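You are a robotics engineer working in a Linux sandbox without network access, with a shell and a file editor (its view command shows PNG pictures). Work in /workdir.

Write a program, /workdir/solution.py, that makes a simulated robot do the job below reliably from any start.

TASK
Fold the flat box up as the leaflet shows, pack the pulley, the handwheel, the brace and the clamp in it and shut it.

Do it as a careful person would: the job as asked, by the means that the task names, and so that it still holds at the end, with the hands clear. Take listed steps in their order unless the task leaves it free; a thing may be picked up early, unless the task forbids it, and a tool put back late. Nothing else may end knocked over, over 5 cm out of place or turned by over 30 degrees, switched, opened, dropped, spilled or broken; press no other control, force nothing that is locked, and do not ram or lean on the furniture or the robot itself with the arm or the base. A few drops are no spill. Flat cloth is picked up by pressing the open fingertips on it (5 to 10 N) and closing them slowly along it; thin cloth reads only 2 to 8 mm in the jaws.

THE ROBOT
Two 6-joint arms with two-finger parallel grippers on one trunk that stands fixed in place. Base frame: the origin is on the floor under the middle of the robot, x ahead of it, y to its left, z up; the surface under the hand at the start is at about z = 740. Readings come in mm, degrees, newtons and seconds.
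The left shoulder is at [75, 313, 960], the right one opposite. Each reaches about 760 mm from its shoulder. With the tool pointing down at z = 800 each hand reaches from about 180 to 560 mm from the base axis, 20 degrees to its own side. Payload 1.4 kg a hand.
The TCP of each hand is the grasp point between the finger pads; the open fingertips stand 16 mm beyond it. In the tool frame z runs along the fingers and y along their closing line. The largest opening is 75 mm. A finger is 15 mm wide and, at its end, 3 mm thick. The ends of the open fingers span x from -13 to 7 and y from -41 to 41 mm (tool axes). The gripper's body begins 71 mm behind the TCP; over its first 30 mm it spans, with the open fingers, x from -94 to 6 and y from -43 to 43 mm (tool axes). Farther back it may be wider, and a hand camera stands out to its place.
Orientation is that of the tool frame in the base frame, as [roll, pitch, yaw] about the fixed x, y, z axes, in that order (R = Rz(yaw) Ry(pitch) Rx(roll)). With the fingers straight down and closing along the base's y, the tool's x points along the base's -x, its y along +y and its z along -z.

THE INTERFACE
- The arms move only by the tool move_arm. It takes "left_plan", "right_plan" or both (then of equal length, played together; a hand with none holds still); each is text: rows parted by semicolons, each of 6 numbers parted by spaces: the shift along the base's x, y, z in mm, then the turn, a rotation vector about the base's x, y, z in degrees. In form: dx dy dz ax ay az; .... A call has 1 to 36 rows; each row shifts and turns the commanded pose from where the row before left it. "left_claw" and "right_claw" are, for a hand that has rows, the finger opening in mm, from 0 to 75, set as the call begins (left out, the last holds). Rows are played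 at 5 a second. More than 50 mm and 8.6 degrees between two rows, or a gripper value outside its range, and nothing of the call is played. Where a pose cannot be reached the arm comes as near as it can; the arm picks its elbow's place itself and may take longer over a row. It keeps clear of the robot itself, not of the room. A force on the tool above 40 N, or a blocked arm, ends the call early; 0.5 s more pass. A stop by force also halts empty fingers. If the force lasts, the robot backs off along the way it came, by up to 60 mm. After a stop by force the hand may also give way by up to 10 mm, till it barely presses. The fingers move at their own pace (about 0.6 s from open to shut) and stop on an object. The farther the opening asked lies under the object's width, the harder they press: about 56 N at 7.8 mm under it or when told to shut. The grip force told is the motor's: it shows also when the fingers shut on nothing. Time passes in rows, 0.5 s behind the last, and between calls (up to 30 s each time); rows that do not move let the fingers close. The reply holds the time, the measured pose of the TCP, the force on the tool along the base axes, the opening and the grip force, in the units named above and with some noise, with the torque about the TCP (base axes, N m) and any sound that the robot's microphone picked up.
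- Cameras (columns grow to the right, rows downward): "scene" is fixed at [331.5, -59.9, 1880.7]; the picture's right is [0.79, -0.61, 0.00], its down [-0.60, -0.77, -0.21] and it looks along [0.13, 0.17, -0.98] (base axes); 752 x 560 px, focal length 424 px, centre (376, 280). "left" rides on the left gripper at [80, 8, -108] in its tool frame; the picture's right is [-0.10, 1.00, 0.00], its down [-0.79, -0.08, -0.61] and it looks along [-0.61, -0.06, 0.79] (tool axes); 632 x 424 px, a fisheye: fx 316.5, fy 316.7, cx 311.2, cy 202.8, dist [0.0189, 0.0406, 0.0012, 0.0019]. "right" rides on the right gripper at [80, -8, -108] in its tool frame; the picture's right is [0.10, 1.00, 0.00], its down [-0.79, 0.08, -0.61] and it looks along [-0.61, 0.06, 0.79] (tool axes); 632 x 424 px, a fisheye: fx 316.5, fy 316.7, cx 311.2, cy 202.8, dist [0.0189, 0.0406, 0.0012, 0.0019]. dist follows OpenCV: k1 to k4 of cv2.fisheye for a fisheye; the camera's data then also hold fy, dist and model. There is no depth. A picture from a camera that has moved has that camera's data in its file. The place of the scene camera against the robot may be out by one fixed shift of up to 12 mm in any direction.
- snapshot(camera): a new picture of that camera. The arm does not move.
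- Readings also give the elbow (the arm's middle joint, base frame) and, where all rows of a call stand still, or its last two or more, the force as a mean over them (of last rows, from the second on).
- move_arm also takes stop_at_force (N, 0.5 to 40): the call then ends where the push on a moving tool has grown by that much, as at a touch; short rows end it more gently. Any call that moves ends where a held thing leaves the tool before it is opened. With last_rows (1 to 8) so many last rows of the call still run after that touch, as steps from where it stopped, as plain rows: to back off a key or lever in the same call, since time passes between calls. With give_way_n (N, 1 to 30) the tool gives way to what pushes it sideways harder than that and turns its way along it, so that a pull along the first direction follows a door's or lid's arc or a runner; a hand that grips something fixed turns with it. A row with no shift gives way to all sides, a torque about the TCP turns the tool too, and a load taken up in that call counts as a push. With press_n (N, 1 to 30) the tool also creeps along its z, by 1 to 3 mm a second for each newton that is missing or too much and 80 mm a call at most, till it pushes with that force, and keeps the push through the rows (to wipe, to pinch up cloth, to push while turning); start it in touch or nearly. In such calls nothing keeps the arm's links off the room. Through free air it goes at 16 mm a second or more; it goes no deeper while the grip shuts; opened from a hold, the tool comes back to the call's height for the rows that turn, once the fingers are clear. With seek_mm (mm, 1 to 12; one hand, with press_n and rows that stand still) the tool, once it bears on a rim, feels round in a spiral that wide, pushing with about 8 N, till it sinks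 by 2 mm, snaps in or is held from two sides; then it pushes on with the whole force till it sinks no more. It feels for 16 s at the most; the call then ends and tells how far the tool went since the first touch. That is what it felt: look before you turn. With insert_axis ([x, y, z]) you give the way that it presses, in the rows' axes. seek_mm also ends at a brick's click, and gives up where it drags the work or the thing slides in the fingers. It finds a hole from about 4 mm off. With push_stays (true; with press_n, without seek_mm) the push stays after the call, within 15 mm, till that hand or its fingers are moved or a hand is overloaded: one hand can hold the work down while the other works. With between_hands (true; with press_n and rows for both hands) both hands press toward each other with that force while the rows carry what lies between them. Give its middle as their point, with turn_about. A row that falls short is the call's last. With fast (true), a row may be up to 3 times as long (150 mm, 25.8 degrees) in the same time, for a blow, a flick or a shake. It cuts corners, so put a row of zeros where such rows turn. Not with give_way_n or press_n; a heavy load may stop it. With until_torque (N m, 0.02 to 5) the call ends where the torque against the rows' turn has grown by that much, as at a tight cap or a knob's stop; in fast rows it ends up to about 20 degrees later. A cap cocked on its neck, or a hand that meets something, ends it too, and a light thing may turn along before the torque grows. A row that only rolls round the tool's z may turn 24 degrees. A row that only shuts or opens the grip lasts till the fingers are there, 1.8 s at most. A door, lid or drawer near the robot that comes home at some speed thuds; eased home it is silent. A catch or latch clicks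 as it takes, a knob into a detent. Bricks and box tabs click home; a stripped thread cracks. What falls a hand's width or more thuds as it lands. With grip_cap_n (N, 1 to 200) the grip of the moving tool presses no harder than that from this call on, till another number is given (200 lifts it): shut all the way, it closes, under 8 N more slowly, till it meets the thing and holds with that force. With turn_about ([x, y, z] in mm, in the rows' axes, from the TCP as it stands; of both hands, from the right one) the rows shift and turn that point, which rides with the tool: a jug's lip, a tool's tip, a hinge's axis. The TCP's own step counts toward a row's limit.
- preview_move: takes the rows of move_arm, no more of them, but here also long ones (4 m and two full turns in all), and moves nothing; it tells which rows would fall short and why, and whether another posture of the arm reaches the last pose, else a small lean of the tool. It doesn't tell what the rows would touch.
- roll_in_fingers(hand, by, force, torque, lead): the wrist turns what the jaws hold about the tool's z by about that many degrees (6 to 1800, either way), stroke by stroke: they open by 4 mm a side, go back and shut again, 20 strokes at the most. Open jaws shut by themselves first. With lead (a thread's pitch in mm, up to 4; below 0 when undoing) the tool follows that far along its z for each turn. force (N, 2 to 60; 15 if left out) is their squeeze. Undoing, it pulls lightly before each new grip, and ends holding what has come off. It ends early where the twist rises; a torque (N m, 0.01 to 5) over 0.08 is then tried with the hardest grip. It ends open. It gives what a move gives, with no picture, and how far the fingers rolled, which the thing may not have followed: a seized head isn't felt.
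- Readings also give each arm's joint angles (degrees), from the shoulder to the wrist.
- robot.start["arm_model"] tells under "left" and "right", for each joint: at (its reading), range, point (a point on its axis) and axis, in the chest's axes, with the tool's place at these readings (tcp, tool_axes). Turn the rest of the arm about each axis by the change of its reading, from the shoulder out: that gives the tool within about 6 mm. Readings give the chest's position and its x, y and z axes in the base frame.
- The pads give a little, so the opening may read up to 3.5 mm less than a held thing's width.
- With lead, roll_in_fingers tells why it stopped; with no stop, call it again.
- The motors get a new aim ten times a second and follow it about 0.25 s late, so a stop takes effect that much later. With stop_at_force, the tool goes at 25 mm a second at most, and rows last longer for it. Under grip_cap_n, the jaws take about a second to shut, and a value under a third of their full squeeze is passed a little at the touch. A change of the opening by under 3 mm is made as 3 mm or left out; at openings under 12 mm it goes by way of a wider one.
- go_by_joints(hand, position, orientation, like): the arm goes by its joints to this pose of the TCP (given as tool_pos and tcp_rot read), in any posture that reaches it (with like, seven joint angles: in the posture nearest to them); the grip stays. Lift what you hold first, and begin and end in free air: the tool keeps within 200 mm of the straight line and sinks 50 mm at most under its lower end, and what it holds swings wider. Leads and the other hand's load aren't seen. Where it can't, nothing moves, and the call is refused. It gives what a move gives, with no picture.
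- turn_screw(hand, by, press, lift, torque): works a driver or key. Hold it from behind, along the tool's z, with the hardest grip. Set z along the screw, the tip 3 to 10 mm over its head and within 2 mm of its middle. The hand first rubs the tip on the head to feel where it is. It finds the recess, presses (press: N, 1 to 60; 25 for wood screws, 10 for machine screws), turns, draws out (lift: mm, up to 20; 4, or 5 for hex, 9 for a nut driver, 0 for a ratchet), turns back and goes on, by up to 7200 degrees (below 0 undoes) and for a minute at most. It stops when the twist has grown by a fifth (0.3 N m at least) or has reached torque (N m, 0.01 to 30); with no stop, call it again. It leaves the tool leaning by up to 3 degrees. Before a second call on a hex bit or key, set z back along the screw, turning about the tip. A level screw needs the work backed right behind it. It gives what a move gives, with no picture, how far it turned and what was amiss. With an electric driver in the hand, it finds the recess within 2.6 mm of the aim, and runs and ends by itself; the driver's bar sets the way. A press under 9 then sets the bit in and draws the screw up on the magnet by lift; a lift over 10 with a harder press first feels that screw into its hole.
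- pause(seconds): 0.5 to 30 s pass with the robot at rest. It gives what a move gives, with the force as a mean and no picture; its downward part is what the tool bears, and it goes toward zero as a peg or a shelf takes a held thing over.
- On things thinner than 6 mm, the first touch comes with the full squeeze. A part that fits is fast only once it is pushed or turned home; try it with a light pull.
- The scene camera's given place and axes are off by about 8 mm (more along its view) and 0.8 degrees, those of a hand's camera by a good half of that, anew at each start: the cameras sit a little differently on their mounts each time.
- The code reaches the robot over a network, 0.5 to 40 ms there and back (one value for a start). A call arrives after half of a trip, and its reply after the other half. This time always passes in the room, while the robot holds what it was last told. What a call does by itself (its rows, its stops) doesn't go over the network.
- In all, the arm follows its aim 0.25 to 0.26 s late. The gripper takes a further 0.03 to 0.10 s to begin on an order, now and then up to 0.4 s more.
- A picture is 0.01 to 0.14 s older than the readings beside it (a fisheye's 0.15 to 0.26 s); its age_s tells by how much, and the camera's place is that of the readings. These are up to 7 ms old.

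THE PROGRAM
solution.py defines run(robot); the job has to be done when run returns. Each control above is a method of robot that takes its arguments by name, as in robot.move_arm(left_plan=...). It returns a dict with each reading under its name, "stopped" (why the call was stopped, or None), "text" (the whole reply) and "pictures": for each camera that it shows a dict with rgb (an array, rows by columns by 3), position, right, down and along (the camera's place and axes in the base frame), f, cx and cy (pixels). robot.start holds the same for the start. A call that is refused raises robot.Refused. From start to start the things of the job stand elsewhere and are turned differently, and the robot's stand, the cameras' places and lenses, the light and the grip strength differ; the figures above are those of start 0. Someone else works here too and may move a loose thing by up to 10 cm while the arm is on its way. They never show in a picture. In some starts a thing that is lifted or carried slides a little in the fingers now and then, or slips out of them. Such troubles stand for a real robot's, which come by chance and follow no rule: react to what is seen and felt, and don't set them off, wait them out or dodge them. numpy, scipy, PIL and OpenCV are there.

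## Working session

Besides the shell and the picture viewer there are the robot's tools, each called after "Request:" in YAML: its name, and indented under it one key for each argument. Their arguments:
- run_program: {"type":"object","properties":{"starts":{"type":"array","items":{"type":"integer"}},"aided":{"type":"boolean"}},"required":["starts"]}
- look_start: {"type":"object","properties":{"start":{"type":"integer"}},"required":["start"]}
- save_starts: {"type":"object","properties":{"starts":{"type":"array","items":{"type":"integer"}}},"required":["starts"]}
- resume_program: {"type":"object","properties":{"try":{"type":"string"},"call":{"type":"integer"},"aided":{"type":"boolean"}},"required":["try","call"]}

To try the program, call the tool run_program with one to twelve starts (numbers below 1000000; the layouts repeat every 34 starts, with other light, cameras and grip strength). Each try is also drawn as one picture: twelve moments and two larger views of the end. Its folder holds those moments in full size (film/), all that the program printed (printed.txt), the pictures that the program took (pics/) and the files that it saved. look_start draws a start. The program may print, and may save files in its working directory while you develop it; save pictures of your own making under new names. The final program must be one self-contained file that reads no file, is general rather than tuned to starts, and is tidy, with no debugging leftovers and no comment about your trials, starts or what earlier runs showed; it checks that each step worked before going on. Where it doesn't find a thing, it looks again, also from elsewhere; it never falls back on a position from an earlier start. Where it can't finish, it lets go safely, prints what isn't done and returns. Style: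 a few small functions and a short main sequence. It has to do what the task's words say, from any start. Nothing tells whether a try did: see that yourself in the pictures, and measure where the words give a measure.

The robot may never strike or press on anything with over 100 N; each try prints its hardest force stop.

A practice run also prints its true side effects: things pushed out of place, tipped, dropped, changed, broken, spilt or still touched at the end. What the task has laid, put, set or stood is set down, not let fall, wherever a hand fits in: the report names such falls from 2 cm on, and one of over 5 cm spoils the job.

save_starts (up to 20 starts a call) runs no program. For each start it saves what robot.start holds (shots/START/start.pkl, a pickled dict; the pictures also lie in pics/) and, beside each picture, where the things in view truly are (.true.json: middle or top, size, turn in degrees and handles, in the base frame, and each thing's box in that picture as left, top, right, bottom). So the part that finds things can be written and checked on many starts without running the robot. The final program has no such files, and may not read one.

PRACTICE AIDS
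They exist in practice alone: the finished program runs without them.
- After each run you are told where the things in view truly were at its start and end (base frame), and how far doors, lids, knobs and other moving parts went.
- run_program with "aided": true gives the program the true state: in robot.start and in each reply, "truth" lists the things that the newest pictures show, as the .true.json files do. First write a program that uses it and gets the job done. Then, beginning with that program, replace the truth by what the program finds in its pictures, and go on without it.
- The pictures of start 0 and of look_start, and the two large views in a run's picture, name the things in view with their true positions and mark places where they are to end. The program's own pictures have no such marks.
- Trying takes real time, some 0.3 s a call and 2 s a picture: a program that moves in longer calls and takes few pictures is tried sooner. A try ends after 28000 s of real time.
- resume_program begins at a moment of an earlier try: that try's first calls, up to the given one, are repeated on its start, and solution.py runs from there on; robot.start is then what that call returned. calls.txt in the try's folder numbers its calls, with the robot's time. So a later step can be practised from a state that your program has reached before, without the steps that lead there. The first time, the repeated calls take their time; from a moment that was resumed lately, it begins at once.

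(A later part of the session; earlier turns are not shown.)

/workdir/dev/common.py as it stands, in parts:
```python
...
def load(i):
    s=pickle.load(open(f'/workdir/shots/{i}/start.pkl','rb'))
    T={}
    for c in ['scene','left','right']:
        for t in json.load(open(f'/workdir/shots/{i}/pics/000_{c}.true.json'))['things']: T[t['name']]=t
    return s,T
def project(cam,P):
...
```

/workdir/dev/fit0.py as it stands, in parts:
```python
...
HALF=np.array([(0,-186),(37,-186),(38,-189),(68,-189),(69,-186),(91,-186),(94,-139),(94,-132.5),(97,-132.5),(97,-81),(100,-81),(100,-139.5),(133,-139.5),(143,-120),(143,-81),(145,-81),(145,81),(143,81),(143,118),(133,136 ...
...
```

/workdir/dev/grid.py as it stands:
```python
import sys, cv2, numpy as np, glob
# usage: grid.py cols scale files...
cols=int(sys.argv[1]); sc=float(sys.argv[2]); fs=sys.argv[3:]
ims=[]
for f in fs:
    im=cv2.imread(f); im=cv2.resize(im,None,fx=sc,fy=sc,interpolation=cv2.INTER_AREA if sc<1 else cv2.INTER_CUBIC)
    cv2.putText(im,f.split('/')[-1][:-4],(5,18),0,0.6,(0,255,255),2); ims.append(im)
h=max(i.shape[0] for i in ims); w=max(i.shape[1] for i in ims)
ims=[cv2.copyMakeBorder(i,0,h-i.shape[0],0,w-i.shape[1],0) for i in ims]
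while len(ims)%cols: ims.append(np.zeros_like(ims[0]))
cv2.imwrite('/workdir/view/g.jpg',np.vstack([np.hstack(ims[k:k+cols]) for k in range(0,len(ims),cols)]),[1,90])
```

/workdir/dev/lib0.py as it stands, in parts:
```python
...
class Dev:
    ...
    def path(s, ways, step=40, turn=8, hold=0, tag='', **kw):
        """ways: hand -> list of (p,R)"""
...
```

```bash
cd /workdir; python3 dev/grid.py 2 1 runs/053_start5/pics/331_right.png runs/058_start5/pics/349_left.png runs/063_start5/pics/472_right.png runs/074_start5/pics/522_left.png; ls runs/007_start5/pics | grep -v json | tr '\n' ' '; ls -d runs/007*; python3 dev/armfit2.py 2>&1 | cut -c1-330
```

```text
000_left.png 000_right.png 000_scene.png 002_scene.png 006_left.png 008_left.png 011_left.png 013_left.png 016_left.png 018_left.png 021_left.png 023_left.png 026_left.png 028_left.png 031_left.png 033_left.png 036_left.png 038_left.png 040_left.png 042_left.png 044_left.png 047_left.png 049_left.png 051_left.png 053_left.png 055_left.png 062_right.png 064_right.png 067_right.png 069_right.png 072_right.png 074_right.png 077_right.png 079_right.png 082_right.png 084_right.png 087_right.png 089_right.png 092_right.png 094_right.png 097_right.png 099_right.png 101_right.png 104_right.png 106_right.png 109_right.png 111_right.png 113_right.png 117_scene.png runs/007_start5
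runs/007_start6
left [79.8362, 7.9162, -107.0107, -0.0978, 0.9952, 0.0003, -0.787, -0.0771, -0.6122, -0.6092, -0.0601, 0.7907, 316.5, 311.2, 202.8] [1.129, 0.888, 0.316, 0.001, 0.0, 0.001, 0.001, 0.001, 0.001, 0.001, 0.001, 0.001, 0.0, 0.0, 0.0]
right [79.8175, -7.7915, -107.6795, 0.097, 0.9953, 0.0002, -0.787, 0.0768, -0.6121, -0.6092, 0.0592, 0.7908, 316.5, 311.2, 202.8] [0.246, 0.327, 0.21, 0.001, 0.0, 0.001, 0.001, 0.001, 0.001, 0.001, 0.001, 0.001, 0.0, 0.0, 0.0]
007_start5 left
  0 mad [0.51, 0.34, 0.97, 0.09, 0.13, 0.23] box [ 0.2 -0.1 -0.4] off [ 0.6 -0.4  1.2 -1.7  1.7  2.4] cam [-4.2  0.6  6.9 -0.4  0.3  0.1] comp [0.0, 0.0, 0.0, 0.0, 0.0, 0.0] geo [0. 0. 0. 0. 0. 0. 0. 0.]
  1 mad [0.54, 0.36, 0.41, 0.1, 0.11, 0.22] box [ 0.   0.  -0.3] off [ 0.6 -1.8  1.9 -1.8  1.6  2.4] cam [-4.   0.5  7.9 -0.4  0.3  0.1] comp [-0.0, 0.11, -0.12, 0.49, 0.78, 0.01] geo [0. 0. 0. 0. 0. 0. 0. 0.]
  2 mad [0.33, 0.47, 0.24, 0.08, 0.11, 0.12] box [ 0.  0. -0.] off [ 0.   0.4  1.2 -1.9  0.7  2.3] cam [-4.2  0.5  7.2 -0.3  0.3  0.1] comp [-0.0, -0.0, 0.0, 0.0, -0.0, 0.0] geo [-1.8 -3.1 -0.1  0.4 -1.1  0.4 -1.2 -0.3]
  3 mad [0.36, 0.46, 0.34, 0.06, 0.08, 0.12] box [ 0.  0. -0.] off [ 0.1  0.3  0.7 -1.9  0.6  2.4] cam [-4.2  0.5  7.9 -0.3  0.3  0.1] comp [0.0, 0.02, 0.13, 0.3, 1.03, 0.05] geo [-1.7 -3.   0.4  0.2 -1.4  0.6 -0.8  0.9]
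007_start5 right
  0 mad [0.76, 0.56, 0.62, 0.12, 0.06, 0.19] box [12.1  0.6 -0.4] off [-0.1 -0.3  0.5 -3.   0.7  2.3] cam [ 2.7  2.5 -0.6 -0.  -0.2  0. ] comp [0.0, 0.0, 0.0, 0.0, 0.0, 0.0] geo [0. 0. 0. 0. 0. 0. 0. 0.]
  1 mad [0.54, 0.56, 0.5, 0.09, 0.1, 0.18] box [11.1  0.6 -0.4] off [-0.1 -0.6 -0.2 -3.2  0.7  2.3] cam [ 2.8  2.3 -0.5 -0.1 -0.2  0. ] comp [0.0, 0.01, 0.23, 0.03, 0.22, 0.1] geo [0. 0. 0. 0. 0. 0. 0. 0.]
  2 mad [0.38, 0.71, 0.29, 0.11, 0.08, 0.14] box [0. 0. 0.] off [ 0.3 -0.1  0.2 -2.7  0.4  2.4] cam [ 2.5  1.9 -2.  -0.  -0.2 -0. ] comp [-0.0, -0.0, 0.0, 0.0, -0.0, -0.0] geo [-7.3 -2.7 -5.1 -0.2 -0.4 -0.7 -3.5 -0.2]
  3 mad [0.37, 0.72, 0.22, 0.08, 0.08, 0.15] box [0. 0. 0.] off [ 0.3 -0.9  1.1 -2.4  0.3  2.4] cam [ 2.5  1.9 -2.  -0.  -0.2 -0. ] comp [-0.0, 0.06, -0.22, 0.33, 0.39, 0.11] geo [-6.6 -2.3 -7.3 -0.2 -0.5 -0.9 -3.9  0.3]
007_start6 left
  0 mad [0.17, 0.38, 0.31, 0.03, 0.04, 0.06] box [ 0.   0.  -0.1] off [-0.4  0.6  0.3 -0.  -1.3 -0.9] cam [ 0.8 -2.8 -0.9 -0.1 -0.  -0.1] comp [0.0, 0.0, 0.0, 0.0, 0.0, 0.0] geo [0. 0. 0. 0. 0. 0. 0. 0.]
  1 mad [0.17, 0.38, 0.29, 0.04, 0.04, 0.06] box [ 0.   0.  -0.1] off [-0.5 -0.2 -0.3  0.  -1.3 -0.9] cam [ 0.8 -2.9 -0.2 -0.1 -0.1 -0.1] comp [0.0, 0.06, 0.14, -0.13, -0.04, 0.0] geo [0. 0. 0. 0. 0. 0. 0. 0.]
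  2 mad [0.16, 0.28, 0.28, 0.03, 0.04, 0.06] box [ 0.  0. -0.] off [-0.6  1.  -0.1 -0.1 -1.6 -0.9] cam [ 2.3 -0.7  0.9 -0.1 -0.1 -0.1] comp [0.0, -0.0, 0.0, 0.0, 0.0, 0.0] geo [-2.5 -0.7  3.9  0.3 -0.2  0.4  0.2 -0.6]
  3 mad [0.16, 0.28, 0.28, 0.04, 0.04, 0.06] box [ 0.  0. -0.] off [-0.6  0.  -0.3 -0.  -1.6 -0.9] cam [ 2.2 -0.5  1.  -0.2 -0.1 -0.1] comp [-0.0, 0.08, 0.05, -0.09, -0.05, -0.0] geo [-1.7 -1.6  3.7  0.2 -0.3 -0.5 -0.2 -0.6]
007_start6 right
  0 mad [1.27, 0.98, 0.77, 0.16, 0.25, 0.18] box [ 7.7  0.2 -0.1] off [-0.5 -0.9  1.2 -3.2 -1.   1.7] cam [ 1.2 -1.7 -8.9  0.1 -0.2 -0.1] comp [0.0, 0.0, 0.0, 0.0, 0.0, 0.0] geo [0. 0. 0. 0. 0. 0. 0. 0.]
  1 mad [1.26, 1.0, 0.73, 0.16, 0.22, 0.18] box [ 6.8  0.1 -0. ] off [-0.5 -1.9  1.  -3.4 -1.1  1.6] cam [ 0.8 -1.7 -8.1  0.  -0.2 -0.1] comp [-0.0, 0.08, 0.14, 0.47, 0.24, -0.17] geo [0. 0. 0. 0. 0. 0. 0. 0.]
  2 mad [1.15, 1.22, 0.57, 0.17, 0.28, 0.16] box [ 0.  0. -0.] off [-0.4 -0.5  0.8 -3.2 -0.8  1.6] cam [ 1.  -1.9 -9.1  0.1 -0.3 -0.1] comp [0.0, 0.0, -0.0, -0.0, -0.0, 0.0] geo [-7.3 -1.1  1.4  0.2 -0.  -1.7 -2.5  1.6]
  3 mad [0.92, 1.26, 0.58, 0.16, 0.17, 0.17] box [ 0.  0. -0.] off [-0.4 -2.2  1.1 -3.  -0.8  1.6] cam [ 1.  -1.8 -9.   0.1 -0.3 -0.1] comp [-0.0, 0.13, -0.04, 0.97, 0.08, -0.15] geo [-7.2 -0.8  2.2  0.3 -0.1 -2.7 -0.8  4. ]
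```

View /workdir/view/g.jpg

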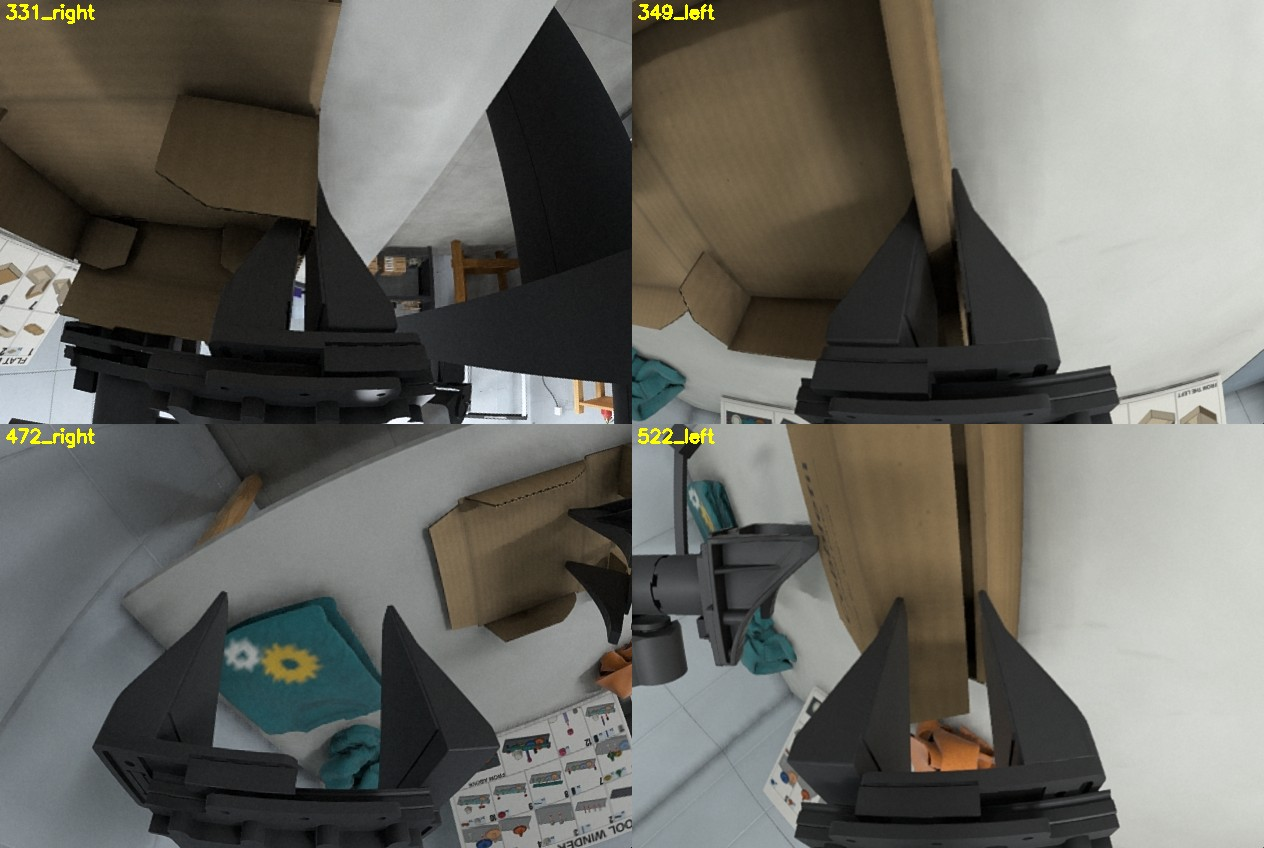

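```bash
cd /workdir; cat dev/fit0.py | head -70; python3 - <<'EOF'
import sys; sys.path.insert(0,'dev')
from common import *
for i in range(0,34,3):
    s,T=load(i); c=s['pictures']['scene']; print(i,np.round(c['position']),round(c['f']),c['rgb'].shape, s['left_tool_pos'], s['right_tool_pos'], s['right_tcp_rot'])
print([k for k in s.keys()]); print(T['pulley'],T['handwheel'],T['brace'],T['clamp'],sep='\n'); print([n for n in T])
EOF
```

```text
import sys, glob; sys.path.insert(0,'/workdir/dev')
from common import *
from scipy.spatial.transform import Rotation as Rot
from scipy.optimize import least_squares
from scipy.ndimage import map_coordinates
np.set_printoptions(precision=1, suppress=True, linewidth=200)
HALF=np.array([(0,-186),(37,-186),(38,-189),(68,-189),(69,-186),(91,-186),(94,-139),(94,-132.5),(97,-132.5),(97,-81),(100,-81),(100,-139.5),(133,-139.5),(143,-120),(143,-81),(145,-81),(145,81),(143,81),(143,118),(133,136),(100,136),(100,81),(97,81),(97,132),(93.5,132),(93.5,139),(103,141),(113,148),(122,163),(131.5,184),(131.5,270),(93.5,284),(93.5,290),(87,290),(75,329),(0,329)],float)
SLOT=np.array([(35,-80),(35,-74),(72,-74),(72,-80)],float)
def segs(H,S):
    s=[(H[i],H[i+1]) for i in range(len(H)-1)]+[(S[i],S[(i+1)%4]) for i in range(4)]
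    s=np.array(s); m=s[:,::-1]*[-1,1]
    return np.concatenate([s,m])
def samples(H,S,gap=5):
    sg=segs(H,S); idx=[];tt=[]
    for i,(a,b) in enumerate(sg):
        L=np.linalg.norm(b-a)
        if L<2.5: continue
        n=max(1,int(L/gap)); idx+=[i]*n; tt+=list((np.arange(n)+.5)/n)
    return np.array(idx),np.array(tt)
def pts(H,S,idx,tt,z=3):
    sg=segs(H,S)[idx]; d=sg[:,1]-sg[:,0]; P=sg[:,0]+d*tt[:,None]; d/=np.linalg.norm(d,axis=1)[:,None]
    return np.c_[P,np.full(len(P),z)],np.c_[d,np.zeros(len(P))]
def camT(cam,c,yaw):
    Rb=Rot.from_euler('z',yaw,degrees=True).as_matrix()
    A=np.array([cam['right'],cam['down'],cam['along']]); A=Rot.from_matrix(A).as_matrix()
    return Rb.T@(cam['position']-np.array([c[0],c[1],740])),A@Rb
def proj(cam,p,A,P): return project({**cam,'position':p,'right':A[0],'down':A[1],'along':A[2]},P)
def upd(p,A,x): return p+x[:3],A@Rot.from_rotvec(np.radians(x[3:6])).as_matrix().T
def feat(cam):
    f=cam['rgb'].astype(np.float32); return cv2.GaussianBlur(f[...,0]-f[...,2],(0,0),0.7), cv2.GaussianBlur(f.sum(2)/3,(0,0),0.7)
def match(cam,F,p,A,P,D,r):
    uv=proj(cam,p,A,P); out=np.c_[D[:,1],-D[:,0],D[:,2]]
    t=proj(cam,p,A,P+D*.5)-uv; t/=np.linalg.norm(t,axis=1)[:,None]; n=np.c_[t[:,1],-t[:,0]]
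    n*=np.sign(((proj(cam,p,A,P+out*.5)-uv)*n).sum(1))[:,None]
    s=np.arange(-r-2,r+2.01,.5); q=uv[:,None]+n[:,None]*s[None,:,None]
    v=map_coordinates(F[0],[q[...,1]-OFF,q[...,0]-OFF],order=1,cval=np.nan)
    g=np.nan_to_num(v[:,:-4]-v[:,4:]); k=np.clip((g*(1-.3*(s[2:-2]/(r+1))**2)).argmax(1),1,g.shape[1]-2); i=np.arange(len(k))
    a,b,c=g[i,k-1],g[i,k],g[i,k+1]; o=s[2:-2][k]+.5*np.clip(.5*(a-c)/np.minimum(a-2*b+c,-1e-6),-1,1)
    e=uv+n*o[:,None]; w=e+n*7
    lum=map_coordinates(F[1],[w[:,1],w[:,0]],order=1,cval=0)
    ok=(b>12)&(((P-p)@A[2])>20)&(lum>75)&np.isfinite(v[:,len(s)//2])
    return e,n,ok
OFF=0.5
def fit(cam,p,A,H=HALF,S=SLOT,radii=(30,20,12,8,4,3,2)):
    F=feat(cam); idx,tt=samples(H,S); P,D=pts(H,S,idx,tt); p0,A0=p,A; x=np.zeros(6)
    for r in radii:
        e,n,ok=match(cam,F,p,A,P,D,r)
        f=lambda x: np.r_[((proj(cam,*upd(p0,A0,x),P[ok])-e[ok])*n[ok]).sum(1),x*[.02,.02,.02,.1,.1,.1]*r/4]
        x=least_squares(f,x,loss='cauchy',f_scale=max(.5,r/5)).x; p,A=upd(p0,A0,x)
    res=f(x)[:-6]
    return p,A,x,(idx[ok],tt[ok],e[ok],n[ok]),res
if __name__=='__main__':
    V=[]
    for run,c,yaw in (('007_start5',(483,-30),173.7),('007_start6',(456,-202),162)):
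        for f in sorted(glob.glob(f'runs/{run}/pics/*.png'))[3:]:
            cam=loadpic(f); p,A=camT(cam,c,yaw); p,A,x,m,res=fit(cam,p,A)
            good=(np.abs(res)<1.5)
            print(f[-22:],x,len(res),good.mean().round(2),np.median(np.abs(res)).round(2))
            if good.mean()>.6 and len(res)>60: V.append((f,p,A))
    pickle.dump(V,open('dev/V.pkl','wb'))
0 [ 332.  -60. 1881.] 424 (560, 752, 3) [309.0, 547.2, 954.7] [311.3, -121.0, 953.9] [179.6, 0.0, -180.0]
3 [ 249. -241. 1870.] 436 (560, 752, 3) [341.9, 272.7, 953.5] [324.4, -79.8, 953.9] [179.9, 0.0, -179.7]
6 [ 428. -220. 1843.] 485 (560, 752, 3) [357.3, 166.5, 953.8] [312.7, -113.3, 954.4] [179.9, -0.3, -179.9]
9 [ 270.  597. 1642.] 769 (560, 752, 3) [365.8, 465.5, 951.9] [323.2, -226.6, 991.9] [179.9, 0.0, -179.9]
12 [ 226. -262. 1846.] 594 (560, 752, 3) [228.9, 500.4, 953.4] [321.6, -93.5, 953.8] [-180.0, 0.2, -179.8]
15 [ 171.  775. 1952.] 769 (560, 752, 3) [241.4, 483.1, 1014.3] [311.6, -121.1, 990.7] [-179.9, 0.1, -179.8]
18 [  75. -581. 2163.] 769 (560, 752, 3) [324.1, 83.9, 953.5] [313.1, -241.5, 977.6] [179.8, 0.1, 180.0]
21 [ 225. -164. 1797.] 663 (560, 752, 3) [295.3, 157.0, 1025.6] [267.0, -58.5, 1006.6] [-180.0, 0.1, -179.9]
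24 [ 393. -269. 1876.] 548 (560, 752, 3) [253.4, 475.3, 953.9] [357.9, -167.7, 953.9] [179.7, 0.1, -179.9]
27 [ 122. -158. 2202.] 730 (560, 752, 3) [264.5, 458.7, 998.6] [316.7, -106.7, 954.1] [179.5, 0.1, -179.9]
30 [ 349. -282. 1804.] 526 (560, 752, 3) [361.9, 159.4, 952.7] [296.5, -152.6, 1024.8] [179.7, -0.1, -179.8]
33 [ 215. -370. 1852.] 553 (560, 752, 3) [268.2, 55.7, 953.7] [283.4, -176.6, 1010.1] [179.7, 0.0, -179.9]
['stopped', 'text', 'time_s', 'left_tool_pos', 'left_tcp_rot', 'left_contact_force', 'left_torque', 'left_gripper_width', 'left_grip_force', 'left_joint angles', 'left_elbow', 'right_tool_pos', 'right_tcp_rot', 'right_contact_force', 'right_torque', 'right_gripper_width', 'right_grip_force', 'right_joint angles', 'right_elbow', 'chest position', 'chest axes', 'pictures', 'arm_model']
{'name': 'pulley', 'centre': [322.0, 182.0, 753.0], 'size': [42.0, 42.0, 18.0], 'yaw': -167.0, 'tilt': 0, 'foot_top_z': [744.0, 762.0], 'box': [545, 118, 578, 154]}
{'name': 'handwheel', 'centre': [246.0, 164.0, 753.0], 'size': [44.0, 40.0, 18.0], 'yaw': -157.0, 'tilt': 0, 'foot_top_z': [744.0, 762.0], 'box': [552, 64, 591, 105]}
{'name': 'brace', 'centre': [340.0, 106.0, 753.0], 'size': [40.0, 40.0, 18.0], 'yaw': -175.0, 'tilt': 0, 'foot_top_z': [744.0, 762.0], 'box': [498, 124, 538, 159]}
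{'name': 'clamp', 'centre': [264.0, 88.0, 753.0], 'size': [46.0, 26.0, 18.0], 'yaw': -142.0, 'tilt': 0, 'foot_top_z': [744.0, 762.0], 'box': [510, 67, 539, 106]}
['flat box', 'pulley', 'flat box inside', 'handwheel', 'brace', 'clamp', 'order tray', 'flat box right front ear', 'flat box right side', 'flat box front wall', 'flat box wall top', 'flat box inner wall', 'flat box right back ear', 'flat box back wall', 'flat box left front ear', 'flat box left side']
```

```bash
mkdir -p /workdir/src; cd /workdir; python3 - <<'EOF'
import sys; sys.path.insert(0,'dev')
from common import *
from fit0 import HALF
np.set_printoptions(precision=2,suppress=True,linewidth=200)
O=np.r_[HALF,HALF[::-1]*[-1,1]]
sz={}
for i in range(34):
    s,T=load(i)
    for n in ('pulley','handwheel','brace','clamp'):
        if n in T: sz.setdefault(n,set()).add(tuple(T[n]['size']))
    b=T['flat box']; a=np.radians(b['yaw']); R=np.array([[np.cos(a),-np.sin(a)],[np.sin(a),np.cos(a)]])
    row=[]
    for cn in ('scene','right'):
        cam=s['pictures'][cn]; uv=project(cam,np.c_[O@R.T+b['centre'][:2],np.full(len(O),742)])
        m=np.zeros(cam['rgb'].shape[:2],np.uint8); cv2.fillPoly(m,[uv.astype(np.int32)],1)
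        L=np.log(cv2.GaussianBlur(cam['rgb'].astype(np.float32),(0,0),1)+4); c1=L[...,0]-L[...,2]; c2=L[...,1]-(L[...,0]+L[...,2])/2; lum=np.exp(L.mean(2))
        out=(cv2.dilate(m,np.ones((61,61),np.uint8))>0)&(m==0)&(lum>90); 
        w=(lum>np.percentile(lum,60))&(np.abs(c1)<.35)
        w1,w2=np.median(c1[w]),np.median(c2[w])
        ins=(m>0)&(c1>w1+.25)
        if ins.sum()>500 and i%3==0: row.append('%s w %.2f %.2f tab %.2f %.2f %3.0f card %s %s %3.0f'%(cn[0],w1,w2,np.median(c1[out]),np.median(c2[out]),np.median(lum[out]),np.percentile(c1[ins]-w1,[5,50,95]),np.percentile(c2[ins]-w2,[5,95]),np.median(lum[ins])))
    if row: print(i,' | '.join(row))
    if i%9==0:
        cam=s['pictures']['scene']; L=np.log(cv2.GaussianBlur(cam['rgb'].astype(np.float32),(0,0),1)+4); c1=L[...,0]-L[...,2]; c2=L[...,1]-(L[...,0]+L[...,2])/2
        for n in ('pulley','handwheel','brace','clamp'):
            if n in T:
                l,t,r,bb=T[n]['box']; p=np.c_[c1[t:bb,l:r].ravel(),c2[t:bb,l:r].ravel()]
                if len(p): k=np.argsort(-np.hypot(*p.T))[:len(p)//6]; print('    ',n,np.median(p[k],0))
        o=c1>1.0; print('     cloth',np.percentile(c1[o],[10,50,90]),np.percentile(c2[o],[10,50,90]))
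print(sz)
EOF
```

```text
0 s w 0.13 0.01 tab 0.14 0.01 147 card [0.35 0.42 0.44] [0.03 0.06] 101 | r w 0.04 0.02 tab 0.04 0.02 143 card [0.37 0.4  0.42] [0.03 0.05] 104Traceback (most recent call last):
  File "<stdin>", line 27, in <module>
KeyError: 'box'
```

```bash
cd /workdir; python3 - <<'EOF'
import sys; sys.path.insert(0,'dev')
from common import *
from fit0 import HALF
np.set_printoptions(precision=2,suppress=True,linewidth=200)
O=np.r_[HALF,HALF[::-1]*[-1,1]]
sz={}; PC={}
for i in range(34):
    s,T=load(i)
    for n in ('pulley','handwheel','brace','clamp'):
        if n in T: sz.setdefault(n,set()).add(tuple(T[n]['size']))
    if 'flat box' not in T: continue
    b=T['flat box']; a=np.radians(b['yaw']); R=np.array([[np.cos(a),-np.sin(a)],[np.sin(a),np.cos(a)]])
    row=[]
    for cn in ('right','scene'):
        cam=s['pictures'][cn]; uv=project(cam,np.c_[O@R.T+b['centre'][:2],np.full(len(O),742)])
        m=np.zeros(cam['rgb'].shape[:2],np.uint8); cv2.fillPoly(m,[uv.astype(np.int32)],1)
        L=np.log(cv2.GaussianBlur(cam['rgb'].astype(np.float32),(0,0),1)+4); c1=L[...,0]-L[...,2]; c2=L[...,1]-(L[...,0]+L[...,2])/2; lum=np.exp(L.mean(2))
        out=(cv2.dilate(m,np.ones((61,61),np.uint8))>0)&(m==0)&(lum>90); 
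        w=(lum>np.percentile(lum,60))&(np.abs(c1)<.35)
        w1,w2=np.median(c1[w]),np.median(c2[w])
        ins=(m>0)&(c1>w1+.25)
        if ins.sum()>500 and i%3==0: row.append('%s w %.2f %.2f tab %.2f %.2f %3.0f card %s %s %3.0f'%(cn[0],w1,w2,np.median(c1[out]),np.median(c2[out]),np.median(lum[out]),np.percentile(c1[ins]-w1,[5,50,95]),np.percentile(c2[ins]-w2,[5,95]),np.median(lum[ins])))
    if row: print(i,' | '.join(row))
    for t in json.load(open(f'/workdir/shots/{i}/pics/000_scene.true.json'))['things']:
        if t['name'] in ('pulley','handwheel','brace','clamp') and 'box' in t:
            l,tt,r,bb=t['box']; p=np.c_[c1[tt:bb,l:r].ravel()-w1,c2[tt:bb,l:r].ravel()-w2]
            if len(p)>50: k=np.argsort(-np.hypot(*p.T))[:len(p)//6]; PC.setdefault(t['name'],[]).append(np.median(p[k],0))
    o=c1-w1>.9; PC.setdefault('cloth',[]).append([np.median(c1[o])-w1,np.median(c2[o])-w2])
print(sz)
for n,v in PC.items(): print(n,np.percentile(v,[10,25,50,75,90],axis=0).T.tolist() and np.percentile(v,[10,25,50,75,90],axis=0).T.round(2).tolist())
EOF
```

```text
0 r w 0.04 0.02 tab 0.04 0.02 143 card [0.37 0.4  0.42] [0.03 0.05] 104 | s w 0.13 0.01 tab 0.14 0.01 147 card [0.35 0.42 0.44] [0.03 0.06] 101
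3 r w 0.11 0.01 tab 0.11 0.01 167 card [0.38 0.4  0.42] [0.04 0.06] 123 | s w 0.05 0.01 tab 0.05 0.02 157 card [0.33 0.4  0.42] [0.03 0.06] 116
6 r w 0.06 0.03 tab 0.07 0.04 135 card [0.37 0.4  0.42] [0.04 0.05] 100 | s w 0.22 0.03 tab 0.22 0.04 134 card [0.37 0.4  0.42] [0.04 0.06]  95
9 r w 0.03 0.05 tab 0.03 0.05 142 card [0.37 0.4  0.43] [0.04 0.06] 112 | s w 0.08 0.03 tab 0.08 0.04 124 card [0.36 0.41 0.43] [0.04 0.06]  96
12 r w 0.01 0.02 tab 0.01 0.02 128 card [0.37 0.4  0.43] [0.03 0.06]  87 | s w 0.02 0.03 tab 0.02 0.03 128 card [0.37 0.41 0.43] [0.04 0.06]  86
15 r w 0.09 0.02 tab 0.10 0.02 154 card [0.37 0.4  0.43] [0.04 0.05] 118 | s w 0.04 0.02 tab 0.05 0.02 150 card [0.35 0.41 0.43] [0.04 0.06] 110
18 r w 0.03 0.03 tab 0.03 0.03 173 card [0.35 0.4  0.42] [0.03 0.06] 118 | s w 0.09 0.01 tab 0.10 0.01 168 card [0.36 0.41 0.43] [0.04 0.06] 113
21 r w 0.08 0.04 tab 0.08 0.04 157 card [0.38 0.4  0.42] [0.04 0.06] 122 | s w 0.10 0.03 tab 0.10 0.03 149 card [0.37 0.4  0.42] [0.04 0.06] 111
24 r w -0.04 0.01 tab -0.03 0.01 159 card [0.36 0.39 0.41] [0.03 0.05] 117 | s w 0.00 0.01 tab -0.00 0.01 156 card [0.33 0.39 0.41] [0.03 0.05] 108
27 r w 0.07 0.00 tab 0.07 0.01 165 card [0.37 0.39 0.41] [0.04 0.06] 128 | s w 0.03 0.01 tab 0.03 0.01 152 card [0.33 0.39 0.41] [0.04 0.06] 120
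30 r w 0.13 0.03 tab 0.13 0.04 114 card [0.37 0.42 0.44] [0.04 0.06]  75 | s w 0.26 0.02 tab 0.27 0.03 133 card [0.37 0.41 0.43] [0.04 0.06]  92
33 r w -0.01 -0.01 tab -0.00 -0.00 198 card [0.35 0.39 0.41] [0.03 0.05] 133 | s w -0.01 -0.00 tab -0.01 0.00 180 card [0.35 0.39 0.41] [0.03 0.05] 119
{'pulley': {(42.0, 42.0, 18.0)}, 'handwheel': {(44.0, 40.0, 18.0)}, 'brace': {(40.0, 40.0, 18.0)}, 'clamp': {(46.0, 26.0, 18.0)}}
pulley [[0.96, 1.14, 1.27, 1.35, 1.41], [-0.06, -0.04, -0.0, 0.02, 0.03]]
handwheel [[-1.0, -0.92, -0.86, -0.78, -0.69], [0.31, 0.37, 0.41, 0.44, 0.47]]
brace [[-0.62, -0.61, -0.58, -0.54, -0.51], [-0.51, -0.49, -0.46, -0.41, -0.38]]
clamp [[0.96, 1.15, 1.23, 1.33, 1.52], [0.29, 0.36, 0.4, 0.45, 0.52]]
cloth [[1.11, 1.13, 1.14, 1.16, 1.16], [0.04, 0.04, 0.05, 0.05, 0.06]]
```

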